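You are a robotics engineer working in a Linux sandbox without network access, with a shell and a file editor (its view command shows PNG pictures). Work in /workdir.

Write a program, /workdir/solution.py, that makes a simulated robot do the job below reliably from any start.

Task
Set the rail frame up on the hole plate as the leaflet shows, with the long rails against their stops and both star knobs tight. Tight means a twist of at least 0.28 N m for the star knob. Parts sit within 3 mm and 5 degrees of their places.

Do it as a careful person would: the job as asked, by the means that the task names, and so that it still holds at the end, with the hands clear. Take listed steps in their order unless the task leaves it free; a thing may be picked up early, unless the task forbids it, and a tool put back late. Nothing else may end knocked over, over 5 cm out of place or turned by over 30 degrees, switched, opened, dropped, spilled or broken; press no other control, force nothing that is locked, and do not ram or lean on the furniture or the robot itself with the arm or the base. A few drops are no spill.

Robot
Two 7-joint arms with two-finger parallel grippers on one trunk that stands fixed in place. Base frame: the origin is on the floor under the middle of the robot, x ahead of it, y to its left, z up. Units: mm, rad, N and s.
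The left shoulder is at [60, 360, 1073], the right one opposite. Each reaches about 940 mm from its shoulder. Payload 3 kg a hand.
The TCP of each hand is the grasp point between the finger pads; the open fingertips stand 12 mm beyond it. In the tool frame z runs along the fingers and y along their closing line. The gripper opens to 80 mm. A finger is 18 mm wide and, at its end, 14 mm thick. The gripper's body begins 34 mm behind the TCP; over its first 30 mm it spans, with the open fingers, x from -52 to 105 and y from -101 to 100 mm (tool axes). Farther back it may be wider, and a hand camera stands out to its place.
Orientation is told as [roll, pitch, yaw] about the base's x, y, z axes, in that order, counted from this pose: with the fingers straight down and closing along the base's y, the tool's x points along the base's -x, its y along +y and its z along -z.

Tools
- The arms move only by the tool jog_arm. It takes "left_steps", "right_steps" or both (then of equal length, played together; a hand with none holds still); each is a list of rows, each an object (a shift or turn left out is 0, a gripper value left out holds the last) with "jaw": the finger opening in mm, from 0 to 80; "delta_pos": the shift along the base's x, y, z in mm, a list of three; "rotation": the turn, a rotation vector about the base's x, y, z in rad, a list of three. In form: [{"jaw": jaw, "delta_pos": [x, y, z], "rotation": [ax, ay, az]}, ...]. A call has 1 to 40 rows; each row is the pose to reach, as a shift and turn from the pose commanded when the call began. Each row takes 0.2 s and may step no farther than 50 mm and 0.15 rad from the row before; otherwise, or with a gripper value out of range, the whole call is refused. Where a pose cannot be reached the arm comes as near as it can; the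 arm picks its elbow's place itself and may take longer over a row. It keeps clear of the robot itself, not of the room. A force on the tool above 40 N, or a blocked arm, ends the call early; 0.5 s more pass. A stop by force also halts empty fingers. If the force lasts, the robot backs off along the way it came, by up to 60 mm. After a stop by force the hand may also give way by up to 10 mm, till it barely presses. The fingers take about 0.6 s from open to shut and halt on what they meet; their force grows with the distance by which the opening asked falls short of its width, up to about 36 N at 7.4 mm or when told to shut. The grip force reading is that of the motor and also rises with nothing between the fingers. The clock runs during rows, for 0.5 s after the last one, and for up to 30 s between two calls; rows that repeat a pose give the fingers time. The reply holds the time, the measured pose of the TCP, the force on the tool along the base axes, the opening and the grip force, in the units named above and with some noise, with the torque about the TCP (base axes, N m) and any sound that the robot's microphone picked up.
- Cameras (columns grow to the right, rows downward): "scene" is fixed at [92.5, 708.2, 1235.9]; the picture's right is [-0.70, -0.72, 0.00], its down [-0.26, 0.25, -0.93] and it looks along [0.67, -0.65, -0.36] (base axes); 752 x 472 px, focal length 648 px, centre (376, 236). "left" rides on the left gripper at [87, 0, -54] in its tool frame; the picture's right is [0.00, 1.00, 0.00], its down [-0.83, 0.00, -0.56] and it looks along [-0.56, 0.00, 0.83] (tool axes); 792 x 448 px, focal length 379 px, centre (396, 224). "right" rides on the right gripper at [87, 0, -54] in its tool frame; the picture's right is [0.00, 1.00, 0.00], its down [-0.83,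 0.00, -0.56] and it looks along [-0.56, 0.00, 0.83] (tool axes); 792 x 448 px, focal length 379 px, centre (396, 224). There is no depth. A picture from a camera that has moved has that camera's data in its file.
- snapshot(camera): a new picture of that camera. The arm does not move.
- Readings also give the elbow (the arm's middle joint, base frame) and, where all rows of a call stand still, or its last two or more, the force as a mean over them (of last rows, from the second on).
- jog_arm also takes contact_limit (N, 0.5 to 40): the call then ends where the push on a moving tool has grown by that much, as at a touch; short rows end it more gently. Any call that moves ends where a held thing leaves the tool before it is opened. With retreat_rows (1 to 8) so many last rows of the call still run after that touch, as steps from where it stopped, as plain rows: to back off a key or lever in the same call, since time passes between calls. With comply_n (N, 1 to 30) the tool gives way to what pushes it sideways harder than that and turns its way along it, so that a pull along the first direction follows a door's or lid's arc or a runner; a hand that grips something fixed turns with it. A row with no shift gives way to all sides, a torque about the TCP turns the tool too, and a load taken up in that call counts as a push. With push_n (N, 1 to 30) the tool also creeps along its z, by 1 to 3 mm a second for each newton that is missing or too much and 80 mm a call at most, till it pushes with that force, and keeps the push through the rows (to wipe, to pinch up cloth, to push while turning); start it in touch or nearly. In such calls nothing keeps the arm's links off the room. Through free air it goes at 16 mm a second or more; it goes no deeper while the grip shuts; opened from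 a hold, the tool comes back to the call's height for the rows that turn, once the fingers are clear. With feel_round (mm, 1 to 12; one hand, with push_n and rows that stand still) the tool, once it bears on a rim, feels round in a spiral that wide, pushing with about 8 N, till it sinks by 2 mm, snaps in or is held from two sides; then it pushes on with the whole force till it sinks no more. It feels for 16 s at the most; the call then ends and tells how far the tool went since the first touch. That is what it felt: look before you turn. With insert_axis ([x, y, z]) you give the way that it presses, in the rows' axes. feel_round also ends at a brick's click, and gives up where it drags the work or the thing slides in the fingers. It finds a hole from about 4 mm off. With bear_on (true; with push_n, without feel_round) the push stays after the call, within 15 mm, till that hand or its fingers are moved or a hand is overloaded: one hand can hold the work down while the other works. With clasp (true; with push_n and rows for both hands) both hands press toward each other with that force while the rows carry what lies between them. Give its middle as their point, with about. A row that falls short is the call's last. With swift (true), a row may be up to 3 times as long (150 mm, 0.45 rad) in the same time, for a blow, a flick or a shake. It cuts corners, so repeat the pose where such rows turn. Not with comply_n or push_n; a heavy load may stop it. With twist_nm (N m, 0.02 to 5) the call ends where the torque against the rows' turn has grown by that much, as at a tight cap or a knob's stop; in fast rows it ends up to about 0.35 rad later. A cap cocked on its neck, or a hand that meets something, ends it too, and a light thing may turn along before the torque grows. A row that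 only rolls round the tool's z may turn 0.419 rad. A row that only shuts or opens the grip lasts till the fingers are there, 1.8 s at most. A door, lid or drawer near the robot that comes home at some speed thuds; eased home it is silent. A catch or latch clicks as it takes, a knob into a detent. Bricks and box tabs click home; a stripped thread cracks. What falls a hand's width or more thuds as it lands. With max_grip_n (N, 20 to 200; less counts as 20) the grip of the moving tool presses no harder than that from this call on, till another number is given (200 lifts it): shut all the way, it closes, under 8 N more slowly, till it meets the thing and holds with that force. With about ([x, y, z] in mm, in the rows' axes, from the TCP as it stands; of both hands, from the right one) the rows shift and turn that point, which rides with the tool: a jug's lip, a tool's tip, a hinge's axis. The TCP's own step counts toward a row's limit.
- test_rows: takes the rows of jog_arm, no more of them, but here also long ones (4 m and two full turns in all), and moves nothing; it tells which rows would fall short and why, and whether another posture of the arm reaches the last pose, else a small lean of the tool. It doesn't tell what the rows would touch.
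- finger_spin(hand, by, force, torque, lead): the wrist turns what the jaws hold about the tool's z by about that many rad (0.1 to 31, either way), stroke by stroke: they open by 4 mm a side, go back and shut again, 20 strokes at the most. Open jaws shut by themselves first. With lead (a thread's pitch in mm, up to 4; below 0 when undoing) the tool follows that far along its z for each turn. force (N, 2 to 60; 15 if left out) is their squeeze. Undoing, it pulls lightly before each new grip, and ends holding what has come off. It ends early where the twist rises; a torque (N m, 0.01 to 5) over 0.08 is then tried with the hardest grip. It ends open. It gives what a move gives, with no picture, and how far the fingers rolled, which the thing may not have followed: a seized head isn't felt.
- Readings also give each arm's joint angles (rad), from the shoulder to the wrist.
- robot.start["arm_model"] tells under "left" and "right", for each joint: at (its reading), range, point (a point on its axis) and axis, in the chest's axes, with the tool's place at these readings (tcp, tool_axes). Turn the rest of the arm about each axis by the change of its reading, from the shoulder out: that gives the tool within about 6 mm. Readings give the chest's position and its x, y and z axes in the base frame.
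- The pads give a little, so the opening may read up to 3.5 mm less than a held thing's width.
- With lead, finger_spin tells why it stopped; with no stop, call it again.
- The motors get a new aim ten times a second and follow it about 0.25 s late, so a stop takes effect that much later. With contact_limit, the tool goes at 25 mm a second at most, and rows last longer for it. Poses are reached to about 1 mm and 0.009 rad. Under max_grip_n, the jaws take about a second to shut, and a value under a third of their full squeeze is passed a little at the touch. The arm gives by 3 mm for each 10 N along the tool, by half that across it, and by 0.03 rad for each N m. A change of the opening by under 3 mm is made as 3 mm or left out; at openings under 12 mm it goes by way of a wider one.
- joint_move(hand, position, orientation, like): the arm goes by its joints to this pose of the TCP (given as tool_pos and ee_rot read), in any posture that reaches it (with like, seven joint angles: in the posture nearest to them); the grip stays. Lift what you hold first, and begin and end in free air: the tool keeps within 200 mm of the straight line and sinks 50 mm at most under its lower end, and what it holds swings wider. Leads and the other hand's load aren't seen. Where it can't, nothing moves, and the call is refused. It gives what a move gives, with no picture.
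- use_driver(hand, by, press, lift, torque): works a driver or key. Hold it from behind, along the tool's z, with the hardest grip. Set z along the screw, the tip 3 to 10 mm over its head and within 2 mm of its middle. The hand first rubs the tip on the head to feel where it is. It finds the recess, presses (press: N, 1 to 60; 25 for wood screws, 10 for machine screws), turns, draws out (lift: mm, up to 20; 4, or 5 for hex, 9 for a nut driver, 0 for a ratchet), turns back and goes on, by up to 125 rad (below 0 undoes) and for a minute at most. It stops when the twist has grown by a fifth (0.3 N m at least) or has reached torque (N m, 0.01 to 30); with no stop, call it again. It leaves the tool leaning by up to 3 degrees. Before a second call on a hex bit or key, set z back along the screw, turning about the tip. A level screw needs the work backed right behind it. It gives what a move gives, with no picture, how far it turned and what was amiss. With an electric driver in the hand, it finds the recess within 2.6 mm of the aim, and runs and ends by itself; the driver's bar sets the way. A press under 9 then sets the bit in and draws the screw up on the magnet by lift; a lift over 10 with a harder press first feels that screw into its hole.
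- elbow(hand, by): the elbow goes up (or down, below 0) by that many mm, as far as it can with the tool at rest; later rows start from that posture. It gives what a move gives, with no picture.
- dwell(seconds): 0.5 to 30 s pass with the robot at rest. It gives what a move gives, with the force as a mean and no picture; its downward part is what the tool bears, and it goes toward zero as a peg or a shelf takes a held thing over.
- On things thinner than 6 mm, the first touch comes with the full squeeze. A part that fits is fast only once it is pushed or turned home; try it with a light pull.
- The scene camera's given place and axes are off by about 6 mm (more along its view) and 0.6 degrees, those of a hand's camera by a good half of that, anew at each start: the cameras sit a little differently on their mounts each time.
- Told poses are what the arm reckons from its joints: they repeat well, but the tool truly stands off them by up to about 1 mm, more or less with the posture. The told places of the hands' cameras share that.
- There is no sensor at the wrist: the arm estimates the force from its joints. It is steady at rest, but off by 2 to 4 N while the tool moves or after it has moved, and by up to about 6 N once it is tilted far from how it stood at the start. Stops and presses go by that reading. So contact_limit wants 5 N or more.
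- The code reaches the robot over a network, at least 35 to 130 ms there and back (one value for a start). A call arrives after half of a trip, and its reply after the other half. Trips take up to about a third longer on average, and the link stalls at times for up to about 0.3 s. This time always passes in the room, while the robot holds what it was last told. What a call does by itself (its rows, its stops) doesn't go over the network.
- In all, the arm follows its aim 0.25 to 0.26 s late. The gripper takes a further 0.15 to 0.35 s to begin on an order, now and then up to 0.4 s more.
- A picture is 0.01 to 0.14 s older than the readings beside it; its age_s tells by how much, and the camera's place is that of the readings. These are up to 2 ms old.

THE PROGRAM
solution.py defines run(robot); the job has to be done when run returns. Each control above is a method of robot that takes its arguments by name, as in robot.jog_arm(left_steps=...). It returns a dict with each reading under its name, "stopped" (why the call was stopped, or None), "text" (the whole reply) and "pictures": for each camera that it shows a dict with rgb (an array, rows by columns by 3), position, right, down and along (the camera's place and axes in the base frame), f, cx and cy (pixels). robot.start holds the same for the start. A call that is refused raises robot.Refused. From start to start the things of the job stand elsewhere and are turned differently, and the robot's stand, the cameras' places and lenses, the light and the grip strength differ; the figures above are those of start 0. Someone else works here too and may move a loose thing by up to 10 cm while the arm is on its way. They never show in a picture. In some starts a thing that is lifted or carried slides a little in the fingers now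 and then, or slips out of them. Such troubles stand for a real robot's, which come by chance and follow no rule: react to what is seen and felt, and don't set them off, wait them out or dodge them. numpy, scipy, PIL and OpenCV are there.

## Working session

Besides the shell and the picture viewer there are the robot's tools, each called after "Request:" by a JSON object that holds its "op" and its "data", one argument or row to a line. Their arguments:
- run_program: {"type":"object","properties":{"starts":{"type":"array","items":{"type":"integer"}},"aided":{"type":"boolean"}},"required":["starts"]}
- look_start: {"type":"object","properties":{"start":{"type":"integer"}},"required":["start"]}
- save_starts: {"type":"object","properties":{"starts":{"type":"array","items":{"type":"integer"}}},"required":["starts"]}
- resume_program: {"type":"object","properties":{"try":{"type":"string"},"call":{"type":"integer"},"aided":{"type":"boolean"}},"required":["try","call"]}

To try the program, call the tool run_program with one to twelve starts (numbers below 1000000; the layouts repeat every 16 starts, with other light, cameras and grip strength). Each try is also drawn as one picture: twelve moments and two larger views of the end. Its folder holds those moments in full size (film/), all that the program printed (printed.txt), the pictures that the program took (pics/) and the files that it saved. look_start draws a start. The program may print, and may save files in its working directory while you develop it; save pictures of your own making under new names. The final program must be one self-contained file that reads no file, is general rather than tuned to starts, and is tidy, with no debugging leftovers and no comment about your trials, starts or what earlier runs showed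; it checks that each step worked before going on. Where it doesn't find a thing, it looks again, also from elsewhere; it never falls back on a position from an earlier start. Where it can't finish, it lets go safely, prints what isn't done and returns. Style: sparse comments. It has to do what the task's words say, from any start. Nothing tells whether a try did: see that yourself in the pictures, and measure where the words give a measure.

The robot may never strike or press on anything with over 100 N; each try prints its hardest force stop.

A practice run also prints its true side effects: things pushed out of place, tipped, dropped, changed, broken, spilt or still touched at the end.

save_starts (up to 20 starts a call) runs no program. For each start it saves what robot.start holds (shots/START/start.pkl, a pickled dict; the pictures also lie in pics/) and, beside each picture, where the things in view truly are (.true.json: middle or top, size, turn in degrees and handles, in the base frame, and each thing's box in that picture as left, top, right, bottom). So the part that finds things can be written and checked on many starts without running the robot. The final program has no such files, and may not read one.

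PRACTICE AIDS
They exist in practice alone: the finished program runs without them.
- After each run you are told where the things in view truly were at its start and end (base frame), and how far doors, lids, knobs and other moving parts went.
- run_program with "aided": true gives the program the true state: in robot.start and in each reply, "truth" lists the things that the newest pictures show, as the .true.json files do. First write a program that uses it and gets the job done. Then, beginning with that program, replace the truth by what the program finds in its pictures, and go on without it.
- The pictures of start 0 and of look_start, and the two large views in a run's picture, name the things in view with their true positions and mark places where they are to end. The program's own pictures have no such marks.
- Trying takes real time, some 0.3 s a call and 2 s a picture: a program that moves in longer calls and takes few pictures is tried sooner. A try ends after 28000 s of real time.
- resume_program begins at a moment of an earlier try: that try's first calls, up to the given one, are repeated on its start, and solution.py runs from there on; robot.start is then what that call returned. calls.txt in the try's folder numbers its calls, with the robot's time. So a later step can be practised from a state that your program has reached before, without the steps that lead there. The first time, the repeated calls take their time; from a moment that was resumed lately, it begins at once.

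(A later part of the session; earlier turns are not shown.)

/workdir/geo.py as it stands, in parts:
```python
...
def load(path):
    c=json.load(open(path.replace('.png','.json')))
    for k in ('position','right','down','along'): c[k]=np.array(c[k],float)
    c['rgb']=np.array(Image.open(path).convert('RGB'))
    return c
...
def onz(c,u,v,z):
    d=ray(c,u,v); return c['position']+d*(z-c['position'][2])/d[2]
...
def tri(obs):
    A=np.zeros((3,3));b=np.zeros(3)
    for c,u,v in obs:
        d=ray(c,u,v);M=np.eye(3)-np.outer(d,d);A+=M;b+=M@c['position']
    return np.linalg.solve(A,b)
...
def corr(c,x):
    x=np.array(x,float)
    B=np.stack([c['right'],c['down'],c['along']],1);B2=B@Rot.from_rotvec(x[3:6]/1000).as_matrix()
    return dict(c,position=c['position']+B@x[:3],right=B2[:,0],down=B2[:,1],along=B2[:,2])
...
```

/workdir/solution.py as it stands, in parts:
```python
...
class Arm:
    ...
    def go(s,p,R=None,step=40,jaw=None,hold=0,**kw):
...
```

View /workdir/tmp/a.png

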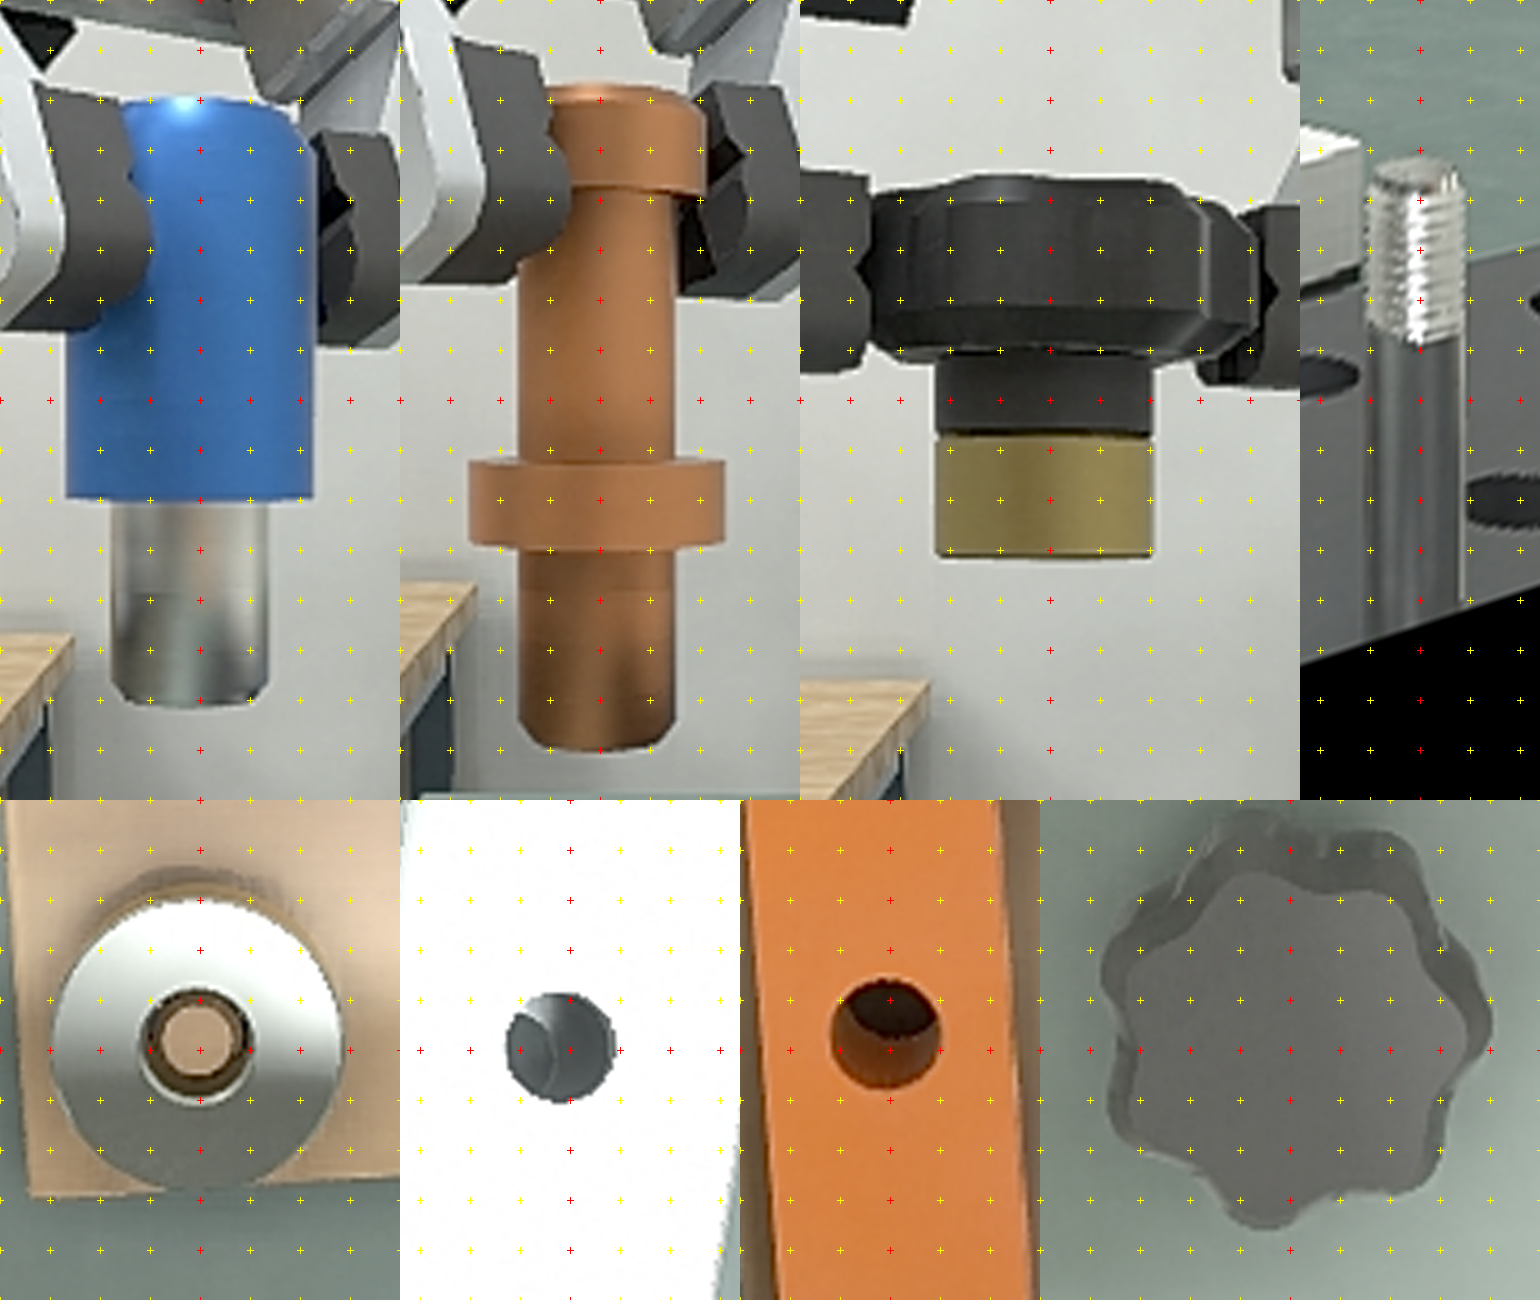

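```bash
cd /workdir; ls -l --time-style=full-iso runs/007_start3/solution.py runs/007_start3/film.png solution.py| cut -c25-; python3 - <<'E'
from geo import *
R0=np.diag([-1.,1,-1])
for s in (0,1,2,3,16,17):
    d=pickle.load(open(f'shots/{s}/start.pkl','rb'))
    for h in ('left','right'):
        R=Rot.from_euler('xyz',d[h+'_ee_rot']).as_matrix()@R0;c=d['pictures'][h]
        print(s,h,(R.T@(c['position']-d[h+'_tool_pos'])).round(1),(R.T@c['along']).round(4),(R.T@c['right']).round(4))
import re,glob
lines=[l for l in open('runs/006_start3/printed.txt') if re.match(r'\d+\.\d (left|right)',l)]
for h in('right','left'):
    ls=[l for l in lines if h in l][:7];fs=sorted(glob.glob(f'runs/006_start3/pics/*_{h}.png'))[1:8]
    for l,f in zip(ls,fs):
        a=re.findall(r'\[([^\]]*)\]',l);p=np.fromstring(a[0],sep=' ')+np.fromstring(a[1],sep=' ')
        c=load(f);B=np.stack([c['right'],c['down'],c['along']],1);M=np.array([[0,1,0],[-.8276,0,-.5613],[-.5613,0,.8276]]).T
        R=B@M.T;print(h,(R.T@(c['position']-p)).round(1))
X={'right':[-3.61,.14,-1.4,-2.46,6.39,-2.39],'left':[-1.71,.66,-1.06,-2.48,-3.29,.86]}
L=lambda n,r='004':corr(load(f'runs/{r}_start3/pics/{n}.png'),X[n.split('_')[1]])
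f=lambda u,v:(791-u,447-v)
print('TL',tri([(L('016_left'),*f(229,119)),(L('002_right'),*f(1034-792,114)),(L('019_left'),*f(250,522-448))]))
print('BL',tri([(L('023_left'),*f(251,1309-896)),(L('009_right'),*f(832-792,1185-896))]))
c=L('016_left');print('TR',[onz(c,*f(682,114),z) for z in (980,990,1000)])
print('BR',onz(L('014_right','006'),646,147,742))
E
```

```text
 1447851 1970-01-01 00:00:00.000000000 +0000 runs/007_start3/film.png
    3616 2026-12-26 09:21:21.238331753 +0000 runs/007_start3/solution.py
    3616 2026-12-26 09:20:57.366120010 +0000 solution.py
0 left [ 86.9   0.3 -52.6] [-5.615e-01  1.000e-04  8.275e-01] [3.e-04 1.e+00 0.e+00]
0 right [ 86.3   0.6 -53.1] [-5.613e-01 -7.000e-04  8.276e-01] [-9.e-04  1.e+00  3.e-04]
1 left [ 86.5  -0.4 -52.7] [-5.618e-01  5.000e-04  8.273e-01] [-1.e-04  1.e+00 -6.e-04]
1 right [ 87.1  -0.1 -53.5] [-5.626e-01  6.000e-04  8.268e-01] [ 4.e-04  1.e+00 -4.e-04]
2 left [ 85.9   0.  -52. ] [-5.633e-01 -5.000e-04  8.263e-01] [0.0015 1.     0.0015]
2 right [ 86.1  -0.7 -53.1] [-0.5628 -0.0009  0.8266] [5.0e-04 1.0e+00 1.3e-03]
3 left [ 87.2  -0.1 -52. ] [-5.635e-01 -3.000e-04  8.262e-01] [0.0011 1.     0.001 ]
3 right [ 87.1   0.6 -53.1] [-5.633e-01 -8.000e-04  8.263e-01] [0.0013 1.     0.0018]
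16 left [ 86.3  -0.  -52.8] [-5.619e-01 -1.000e-04  8.271e-01] [-0.0017  1.     -0.0011]
16 right [ 86.6  -0.5 -53.5] [-5.630e-01 -2.000e-04  8.264e-01] [-1.5e-03  1.0e+00 -6.0e-04]
17 left [ 86.1  -0.2 -52.6] [-0.5616  0.      0.8273] [-1.e-04  1.e+00  1.e-04]
17 right [ 86.5  -0.5 -53. ] [-5.624e-01  1.000e-04  8.268e-01] [-9.e-04  1.e+00 -6.e-04]
right [ 86.9   0.7 -52.8]
right [ 85.7   0.9 -53.4]
right [ 87.5   0.2 -53.4]
right [ 86.1   0.6 -53.2]
right [ 86.1  -0.2 -53.2]
right [ 86.1  -0.5 -53.3]
right [ 86.   -0.5 -53.1]
left [ 87.   -0.1 -52.1]
left [ 87.1  -0.3 -52.1]
left [ 87.1   0.2 -52.7]
left [ 86.5  -0.1 -52.3]
left [ 85.6  -0.5 -52.6]
left [ 85.5  -0.6 -52.5]
left [ 85.8   0.3 -52.5]
TL [1092.72519112  124.70590803 1003.79216428]
BL [947.12195924 140.66763714 742.86964959]
TR [array([1457.85986373, -904.26256893,  980.        ]), array([1283.19476873, -643.48986443,  990.        ]), array([1108.52967372, -382.71715993, 1000.        ])]
BR [ 901.42442483 -277.49161564  742.        ]
```

```bash
mkdir -p /workdir/src; cd /workdir/src; cat > a_head.py <<'E'
"""Sets the rail frame up on the hole plate, in the order of the leaflet.

Both hand cameras are calibrated on the plate's hole grid. Every part is found by fitting its
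outline to a picture, is measured again in the fingers, and is checked after it is let go.
Poses are 4 x 4 matrices in the base frame (mm); a part's origin is the middle of its underside.
"""
import cv2
import numpy as np
from scipy.optimize import least_squares
from scipy.spatial.transform import Rotation

UP = np.array([0.0, 0.0, 1.0])
FINGERS_DOWN = np.diag([-1.0, 1.0, -1.0])


class Trouble(Exception):
    """A step did not work out."""


# ---------------------------------------------------------------- poses

def turn(x=0.0, y=0.0, z=0.0):
    return Rotation.from_rotvec([x, y, z]).as_matrix()


def rotvec(R):
    return Rotation.from_matrix(R).as_rotvec()


def pose(p=(0, 0, 0), R=np.eye(3)):
    T = np.eye(4)
    T[:3, :3], T[:3, 3] = R, p
    return T


def inverse(T):
    return pose(-T[:3, :3].T @ T[:3, 3], T[:3, :3].T)


def apply(T, points):
    return np.asarray(points, float) @ T[:3, :3].T + T[:3, 3]


def shifted(T, shift):
    return pose(T[:3, 3] + shift, T[:3, :3])


def heading(T):
    return np.arctan2(T[1, 0], T[0, 0])


def apart(A, B):
    return np.linalg.norm(A[:2, 3] - B[:2, 3])


def wrap(angle, period=2 * np.pi):
    return (angle + period / 2) % period - period / 2


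def unit(v):
    return v / (np.linalg.norm(v, axis=-1, keepdims=True) + 1e-12)


def aim(yaw, tilt):
    """Tool axes: `yaw` is where the camera stands from the fingers, `tilt` raises that side."""
    return turn(z=yaw) @ turn(y=-tilt) @ turn(z=np.pi) @ FINGERS_DOWN


E
cat > c_picture.py <<'E'
# ---------------------------------------------------------------- pictures

CAMERA_ON_TOOL = pose([86.5, 0, -52.8], turn(y=-0.5972) @ turn(z=np.pi / 2))


def finger_boxes(jaw):
    """The two fingers as boxes (low corner, high corner) in the tool frame."""
    half = jaw / 2
    boxes = [([-10, half, -13], [10, half + 14.5, 12]), ([-10.5, half + 2, -36], [10.5, half + 27, -14])]
    return boxes + [([lo[0], -hi[1], lo[2]], [hi[0], -lo[1], hi[2]]) for lo, hi in boxes]


def sample(image, uv):
    flat = np.asarray(uv, np.float32).reshape(-1, 2)
    padded = np.pad(flat, ((0, -len(flat) % 1024 or 1024), (0, 0))).reshape(-1, 1024, 2)
    values = cv2.remap(image, padded, None, cv2.INTER_LINEAR, borderMode=cv2.BORDER_REPLICATE)
    tail = image.shape[2:]
    return values.reshape(-1, *tail)[:len(flat)].reshape(*np.shape(uv)[:-1], *tail)


def edge_tensor(tone):
    gx, gy = (cv2.Sobel(tone, cv2.CV_32F, *order, scale=0.125) for order in ((1, 0), (0, 1)))
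    return np.dstack([(gx * gx).sum(2), (gx * gy).sum(2), (gy * gy).sum(2)])


def edge_strength(tensor, nx, ny):
    """Colour step across the normal (nx, ny), less half of that along the edge."""
    xx, xy, yy = np.moveaxis(tensor, -1, 0)
    across = np.maximum(nx * nx * xx + 2 * nx * ny * xy + ny * ny * yy, 0)
    return np.maximum(np.sqrt(across) - 0.5 * np.sqrt(np.maximum(xx + yy - across, 0)), 0)


class Picture:
    def __init__(self, raw, jaw, mount=np.zeros(6), shift=np.zeros(3)):
        self.raw, self.jaw = raw, jaw
        self.f, self.centre = raw['f'], np.array([raw['cx'], raw['cy']])
        self.size = np.array(raw['rgb'].shape[1::-1])
        axes = np.stack([raw['right'], raw['down'], raw['along']], 1)
        self.told = pose(raw['position'], Rotation.from_matrix(axes).as_matrix())
        self.rgb = cv2.GaussianBlur(raw['rgb'].astype(np.float32), (0, 0), 0.8)
        r, g, b = np.moveaxis(np.log(self.rgb + 20), -1, 0)
        chroma = cv2.GaussianBlur(np.dstack([r - g, b - g]), (0, 0), 0.7)
        self.tone = np.dstack([(r + g + b) / 3, 1.5 * chroma])
        self.tensor = edge_tensor(self.tone)
        self.correct(mount, shift)

    def correct(self, mount, shift=np.zeros(3)):
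        told = shifted(self.told, -shift)
        self.camera = told @ pose(mount[:3], turn(*mount[3:]))
        self.tool = told @ inverse(CAMERA_ON_TOOL)
        self.eye = self.camera[:3, 3]

    def project(self, points):
        q = (points - self.eye) @ self.camera[:3, :3]
        return self.centre + self.f * q[..., :2] / np.maximum(q[..., 2:], 1.0)

    def on_level(self, uv, z):
        rays = np.c_[(uv - self.centre) / self.f, np.ones(len(uv))] @ self.camera[:3, :3].T
        return self.eye + rays * (z - self.eye[2]) / rays[:, 2:]

    def shows(self, points, border=4):
        """Which points lie in the picture and not behind a finger."""
        uv = self.project(points)
        seen = ((uv > border) & (uv < self.size - 1 - border)).all(-1)
        to_tool = inverse(self.tool)
        eye = apply(to_tool, self.eye)
        step = 1 / (apply(to_tool, points) - eye + 1e-9)
        for lo, hi in finger_boxes(self.jaw):
            a, b = (np.array(lo) - 0.8 - eye) * step, (np.array(hi) + 0.8 - eye) * step
            enter, leave = np.minimum(a, b).max(-1), np.maximum(a, b).min(-1)
            seen &= (enter > leave) | (enter > 1)
        return seen


E
cat > d_plate.py <<'E'
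# ---------------------------------------------------------------- the plate

PITCH = 50.0
HOLES = np.array([[x, y, 0] for x in range(-100, 101, 50) for y in range(-175, 176, 50)
                  if (x, abs(y)) != (0, 75)], float)


def dark_spots(picture):
    grey = picture.rgb.mean(2)
    ground = cv2.medianBlur(grey.astype(np.uint8), 61).astype(np.float32)
    spots = []
    mask = (grey + 3 < 0.68 * (ground + 3)).astype(np.uint8)
    for contour in cv2.findContours(mask, cv2.RETR_EXTERNAL, cv2.CHAIN_APPROX_NONE)[0]:
        area = cv2.contourArea(contour)
        if 20 < area < 2000 and len(contour) > 5:
            middle, (a, b), _ = cv2.fitEllipse(contour)
            if min(a, b) > 0.45 * max(a, b) and area > 0.88 * np.pi * a * b / 4:
                spots.append(middle)
    return np.array(spots).reshape(-1, 2)


def find_plate(picture):
    """The plate's pose from its hole grid alone; the pitch gives the height."""
    spots = dark_spots(picture)
    if len(spots) < 25:
        return None
    q = picture.on_level(spots, picture.eye[2] - 1)[:, :2] - picture.eye[:2]
    steps = q[:, None] - q
    length = np.linalg.norm(steps, axis=2) + 9 * np.eye(len(q))
    steps = steps[np.abs(length / np.median(length.min(1)) - 1.02) < 0.1]
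    yaw = np.angle(np.exp(4j * np.arctan2(steps[:, 1], steps[:, 0])).sum()) / 4
    depth = PITCH / np.linalg.norm(steps, axis=1).mean()
    R = turn(z=yaw)
    q = depth * q @ R[:2, :2]
    middles = (q[:, None] - HOLES[:, :2]).reshape(-1, 2)
    votes = (np.linalg.norm(middles[:, None] - middles, axis=2) < 9).sum(1)
    off = np.linalg.norm(middles - middles[votes.argmax()], axis=1)
    if votes.max() < 28 or votes[off > 25].max() > votes.max() - 3:
        return None
    return pose(picture.eye + R @ np.r_[middles[off < 9].mean(0), -depth], R)


def measure_holes(picture, plate, search):
    """The holes that show as dark discs: their places on the plate and in the picture."""
    angles = np.linspace(0, 2 * np.pi, 40, endpoint=False)
    ring = np.stack([np.cos(angles), np.sin(angles), 0 * angles], 1)
    design = np.c_[ring[:, :2], np.ones(len(ring))]
    grey = picture.rgb.mean(2)
    found = []
    for hole in HOLES:
        middle, radius = apply(plate, hole), 8.0
        if not picture.shows(middle + 10 * ring).all():
            continue
        for span in (search, 1.5, 1.5):
            radii = radius + np.linspace(-span, span, 61)
            profile = sample(grey, picture.project(middle + ring[:, None] * radii[:, None]))
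            rise = np.gradient(cv2.GaussianBlur(profile, (21, 1), 9 / span), axis=1)
            reach, weight = radii[rise.argmax(1)], np.ones(len(ring))
            for _ in range(6):
                x = np.linalg.lstsq(design * weight[:, None], reach * weight, rcond=None)[0]
                miss = design @ x - reach
                weight = 1 / np.sqrt(1 + (miss / 0.2) ** 2)
            middle, radius = middle + [x[0], x[1], 0], x[2]
        if np.mean(np.abs(miss) < 0.35) > 0.7 and 7.3 < radius < 8.7:
            found.append(np.r_[hole, picture.project(middle)])
    found = np.array(found).reshape(-1, 5)
    return found[:, :3], found[:, 3:]


def snap_to_spots(picture, plate):
    """The plate, shifted by less than half a pitch so that its holes meet the dark spots."""
    spots = picture.on_level(dark_spots(picture), plate[2, 3])
    shifts = (spots[:, None] - apply(plate, HOLES)).reshape(-1, 3)
    shifts = shifts[np.linalg.norm(shifts, axis=1) < 0.4 * PITCH]
    return shifted(plate, np.median(shifts, axis=0)) if len(shifts) > 4 else plate


def calibrate(pictures, plate):
    """The camera's error on its mount, the plate's pose and the median miss in pixels."""
    def plate_at(x):
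        return pose(x[6:9], turn(z=x[9]))

    def misses(x):
        rows = []
        for picture, (holes, uv) in zip(pictures, sightings):
            picture.correct(x[:6])
            rows.append((picture.project(apply(plate_at(x), holes)) - uv).ravel())
        return np.concatenate(rows + [x[:6] / [30, 30, 30, 0.05, 0.05, 0.05]])

    x = np.r_[np.zeros(6), plate[:3, 3], heading(plate)]
    sightings = [measure_holes(p, snap_to_spots(p, plate), 4.5) for p in pictures]
    for _ in range(2):
        x = least_squares(misses, x, loss='soft_l1', f_scale=0.4, x_scale='jac').x
        miss = np.median(np.abs(misses(x)))
        sightings = [measure_holes(p, plate_at(x), 2.0) for p in pictures]
    if sum(len(holes) > 7 for holes, _ in sightings) < 4:
        miss = np.inf
    return x[:6], plate_at(x), miss


E
cat > f_hand.py <<'E'
# ---------------------------------------------------------------- the hands

class Hand:
    def __init__(self, robot, name):
        self.robot, self.name = robot, name
        self.side = 1 if name == 'left' else -1
        self.shoulder = np.array([60.0, 360.0 * self.side, 1073.0])
        self.mount = np.zeros(6)
        self.shift = np.zeros(3)
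        self.bias = np.zeros(3)
        self.reply = robot.start
        self.held = None

    def read(self, key):
        return self.reply[f'{self.name}_{key}']

    @property
    def tool(self):
        R = Rotation.from_euler('xyz', self.read('ee_rot')).as_matrix() @ FINGERS_DOWN
        return pose(np.array(self.read('tool_pos')) - self.shift - self.bias, R)

    def look(self):
        raw = self.robot.snapshot(camera=self.name)['pictures'][self.name]
        picture = Picture(raw, self.read('opening'), self.mount, self.shift)
        self.bias = self.bias + 0.4 * (self.tool[:3, 3] - picture.tool[:3, 3])
        return picture

    def wrist(self, T):
        """How far the wrist is from the shoulder at a pose, and about how far the last joint is turned."""
        z = T[:3, 2]
        out = T[:3, 3] - 207 * z - self.shoulder
        radial = out - (out @ z) * z
        stretch = np.hypot(np.linalg.norm(radial) - 88, out @ z)
        roll = self.side * np.arctan2(radial @ T[:3, 1], -radial @ T[:3, 0])
        return stretch, 0.785 + wrap(roll - 0.785)

    def unwound(self, T):
        """A pose as place, yaw and lean, the yaw counted the way that the last joint allows."""
        z = T[:3, 2]
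        swing = np.cross(-UP, z)
        swing = unit(swing) * np.arctan2(np.linalg.norm(swing), -z[2])
        yaw = heading(turn(*-swing) @ T[:3, :3] @ FINGERS_DOWN)
        out = T[:3, 3] - self.shoulder
        about = np.arctan2(out[1], out[0]) - self.side * self.wrist(T)[1]
        yaw = about + wrap(yaw - about)
        return np.r_[T[:3, 3], yaw, (turn(z=-yaw) @ swing)[:2]]

    def play(self, rows, **options):
        self.reply = self.robot.jog_arm(**{f'{self.name}_steps': rows}, **options)
        return self.reply['stopped']

    def move(self, *poses, step=40.0, jaw=None, **options):
        """Goes through the poses in straight lines; returns why it stopped short, if it did."""
        start = self.tool
        stations = [self.unwound(T) for T in (start, *poses)]
        rows = []
        for a, b in zip(stations, stations[1:]):
            angle = abs(b[3] - a[3]) + np.linalg.norm(b[4:] - a[4:])
            count = int(max(np.linalg.norm(b[:3] - a[:3]) / step, angle / 0.125)) + 1
            shares = np.arange(1, count + 1) / count
            if count > 2:
                shares = np.r_[0.5, np.arange(1.5, count), count] / count
            for share in shares:
                x = a + share * (b - a)
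                rows.append(pose(x[:3], turn(z=x[3]) @ turn(x[4], x[5]) @ FINGERS_DOWN))
        rows.append(rows[-1])
        while rows:
            batch, rows = rows[:40], rows[40:]
            steps = [{'delta_pos': (T[:3, 3] - start[:3, 3]).tolist(),
                      'rotation': rotvec(T[:3, :3] @ start[:3, :3].T).tolist(),
                      **({} if jaw is None else {'jaw': float(jaw)})} for T in batch]
            stopped = self.play(steps, **options)
            if stopped:
                return stopped
            start = batch[-1]
        return None

    def set_jaw(self, jaw):
        self.play([{'jaw': float(jaw)}] * 2)
        return self.read('opening')


E
cat > x_survey.py <<'E'
def run(robot):
    L,R=Hand(robot,'left'),Hand(robot,'right')
    def park(h,yaw): h.move(pose([470,h.side*470,1030],aim(yaw,0)))
    park(L,np.pi)
    R.move(pose([560,-110,1060],aim(np.pi,0)))
    plate=find_plate(R.look())
    print(plate[:3,3],heading(plate))
    for h in (R,L):
        s=h.side;pics=[]
        for x,z,yaw,tilt in ((-90,190,np.pi,0),(-60,135,np.pi-s*0.7,-0.15),(-60,150,s*1.6,0),(-20,160,s*0.6,0.15),(0,160,-s*0.2,0.45),(10,105,-s*0.2,0.35)):
            h.move(pose(plate[:3,3]+[x,s*110,z],aim(yaw,tilt)));pics.append(h.look())
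            print(h.name,h.read('joint angles'),np.round(h.wrist(h.tool),2),h.bias.round(2))
        h.mount,pl,miss=calibrate(pics,plate)
        print('CAL',h.name,h.mount.round(5).tolist(),pl[:3,3].round(2).tolist(),round(heading(pl),5),miss)
        for x,y in ((20,330),(-150,300)):
            h.move(pose(plate[:3,3]+[x,s*y,190],aim(0,0.5)));h.look()
        park(h,0)
    print(robot.test_rows(left_steps=[{'delta_pos':[500,-400,-200]}]))
E
cat > ../build.sh <<'E'
#!/bin/bash
cd /workdir/src; cat "$@" > ../solution.py
E
chmod +x ../build.sh; ../build.sh a_head.py c_picture.py d_plate.py f_hand.py x_survey.py; cd ..; python3 - <<'E'
import pickle
from solution import *
print(CAMERA_ON_TOOL.round(4))
for s in list(range(20))+[32,33,48,49]:
    d=pickle.load(open(f'shots/{s}/start.pkl','rb'))
    p=Picture(d['pictures']['right'],80);T=find_plate(p)
    print(s,len(dark_spots(p)),None if T is None else (T[:3,3].round(0),round(heading(T),3)),(p.tool[:3,3]-d['right_tool_pos']).round(1))
E
```

```text
[[  0.      -0.8269  -0.5623  86.5   ]
 [  1.       0.       0.       0.    ]
 [  0.      -0.5623   0.8269 -52.8   ]
 [  0.       0.       0.       1.    ]]
0 38 (array([784., -25., 767.]), np.float64(0.002)) [0.1 0.5 0.2]
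1 40 (array([781., -22., 768.]), np.float64(-0.002)) [-0.6 -0.   0.7]
2 41 (array([786., -18., 765.]), np.float64(0.003)) [ 0.4 -0.7  0.3]
3 41 (array([780., -19., 764.]), np.float64(0.001)) [-0.5  0.6  0.4]
4 40 (array([781., -24., 776.]), np.float64(-0.001)) [-0.3  0.6  0.7]
5 38 (array([778., -20., 768.]), np.float64(0.001)) [ 0.2 -0.4  0.6]
6 45 (array([776., -16., 770.]), np.float64(-0.005)) [0.4 0.2 0.3]
7 40 (array([782., -22., 764.]), np.float64(0.0)) [ 0.5 -0.1  0.4]
8 40 (array([786., -20., 763.]), np.float64(-0.002)) [ 0.7 -0.1  0.2]
9 43 (array([784., -18., 765.]), np.float64(-0.009)) [0.5 0.7 0.3]
10 45 (array([778., -24., 769.]), np.float64(-0.002)) [-1.  -0.3  0.6]
11 38 (array([777., -20., 768.]), np.float64(-0.003)) [-0.3  0.4  0.5]
12 42 (array([778., -22., 778.]), np.float64(-0.009)) [ 0.1 -0.1  0.5]
13 39 (array([782., -24., 763.]), np.float64(0.006)) [ 0.2 -0.5  0.7]
14 41 (array([781., -25., 768.]), np.float64(-0.008)) [-0.8  0.2  0.6]
15 39 (array([776., -23., 768.]), np.float64(0.005)) [-0.4 -0.3  0.7]
16 42 (array([783., -23., 770.]), np.float64(-0.011)) [-0.1 -0.6  0.8]
17 38 (array([772., -17., 768.]), np.float64(0.0)) [ 0.  -0.5  0.2]
18 41 (array([784., -22., 766.]), np.float64(-0.003)) [0.3 0.6 0.6]
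19 41 (array([783., -20., 762.]), np.float64(0.009)) [0.6 0.2 0.4]
32 43 (array([780., -22., 763.]), np.float64(-0.011)) [-0.7  0.1  0.5]
33 41 (array([778., -25., 764.]), np.float64(0.003)) [0.5 0.2 0.7]
48 41 (array([770., -18., 772.]), np.float64(0.0)) [-1.1  0.1  0.4]
49 42 (array([782., -23., 768.]), np.float64(0.007)) [-0.3 -0.8  0.3]
```

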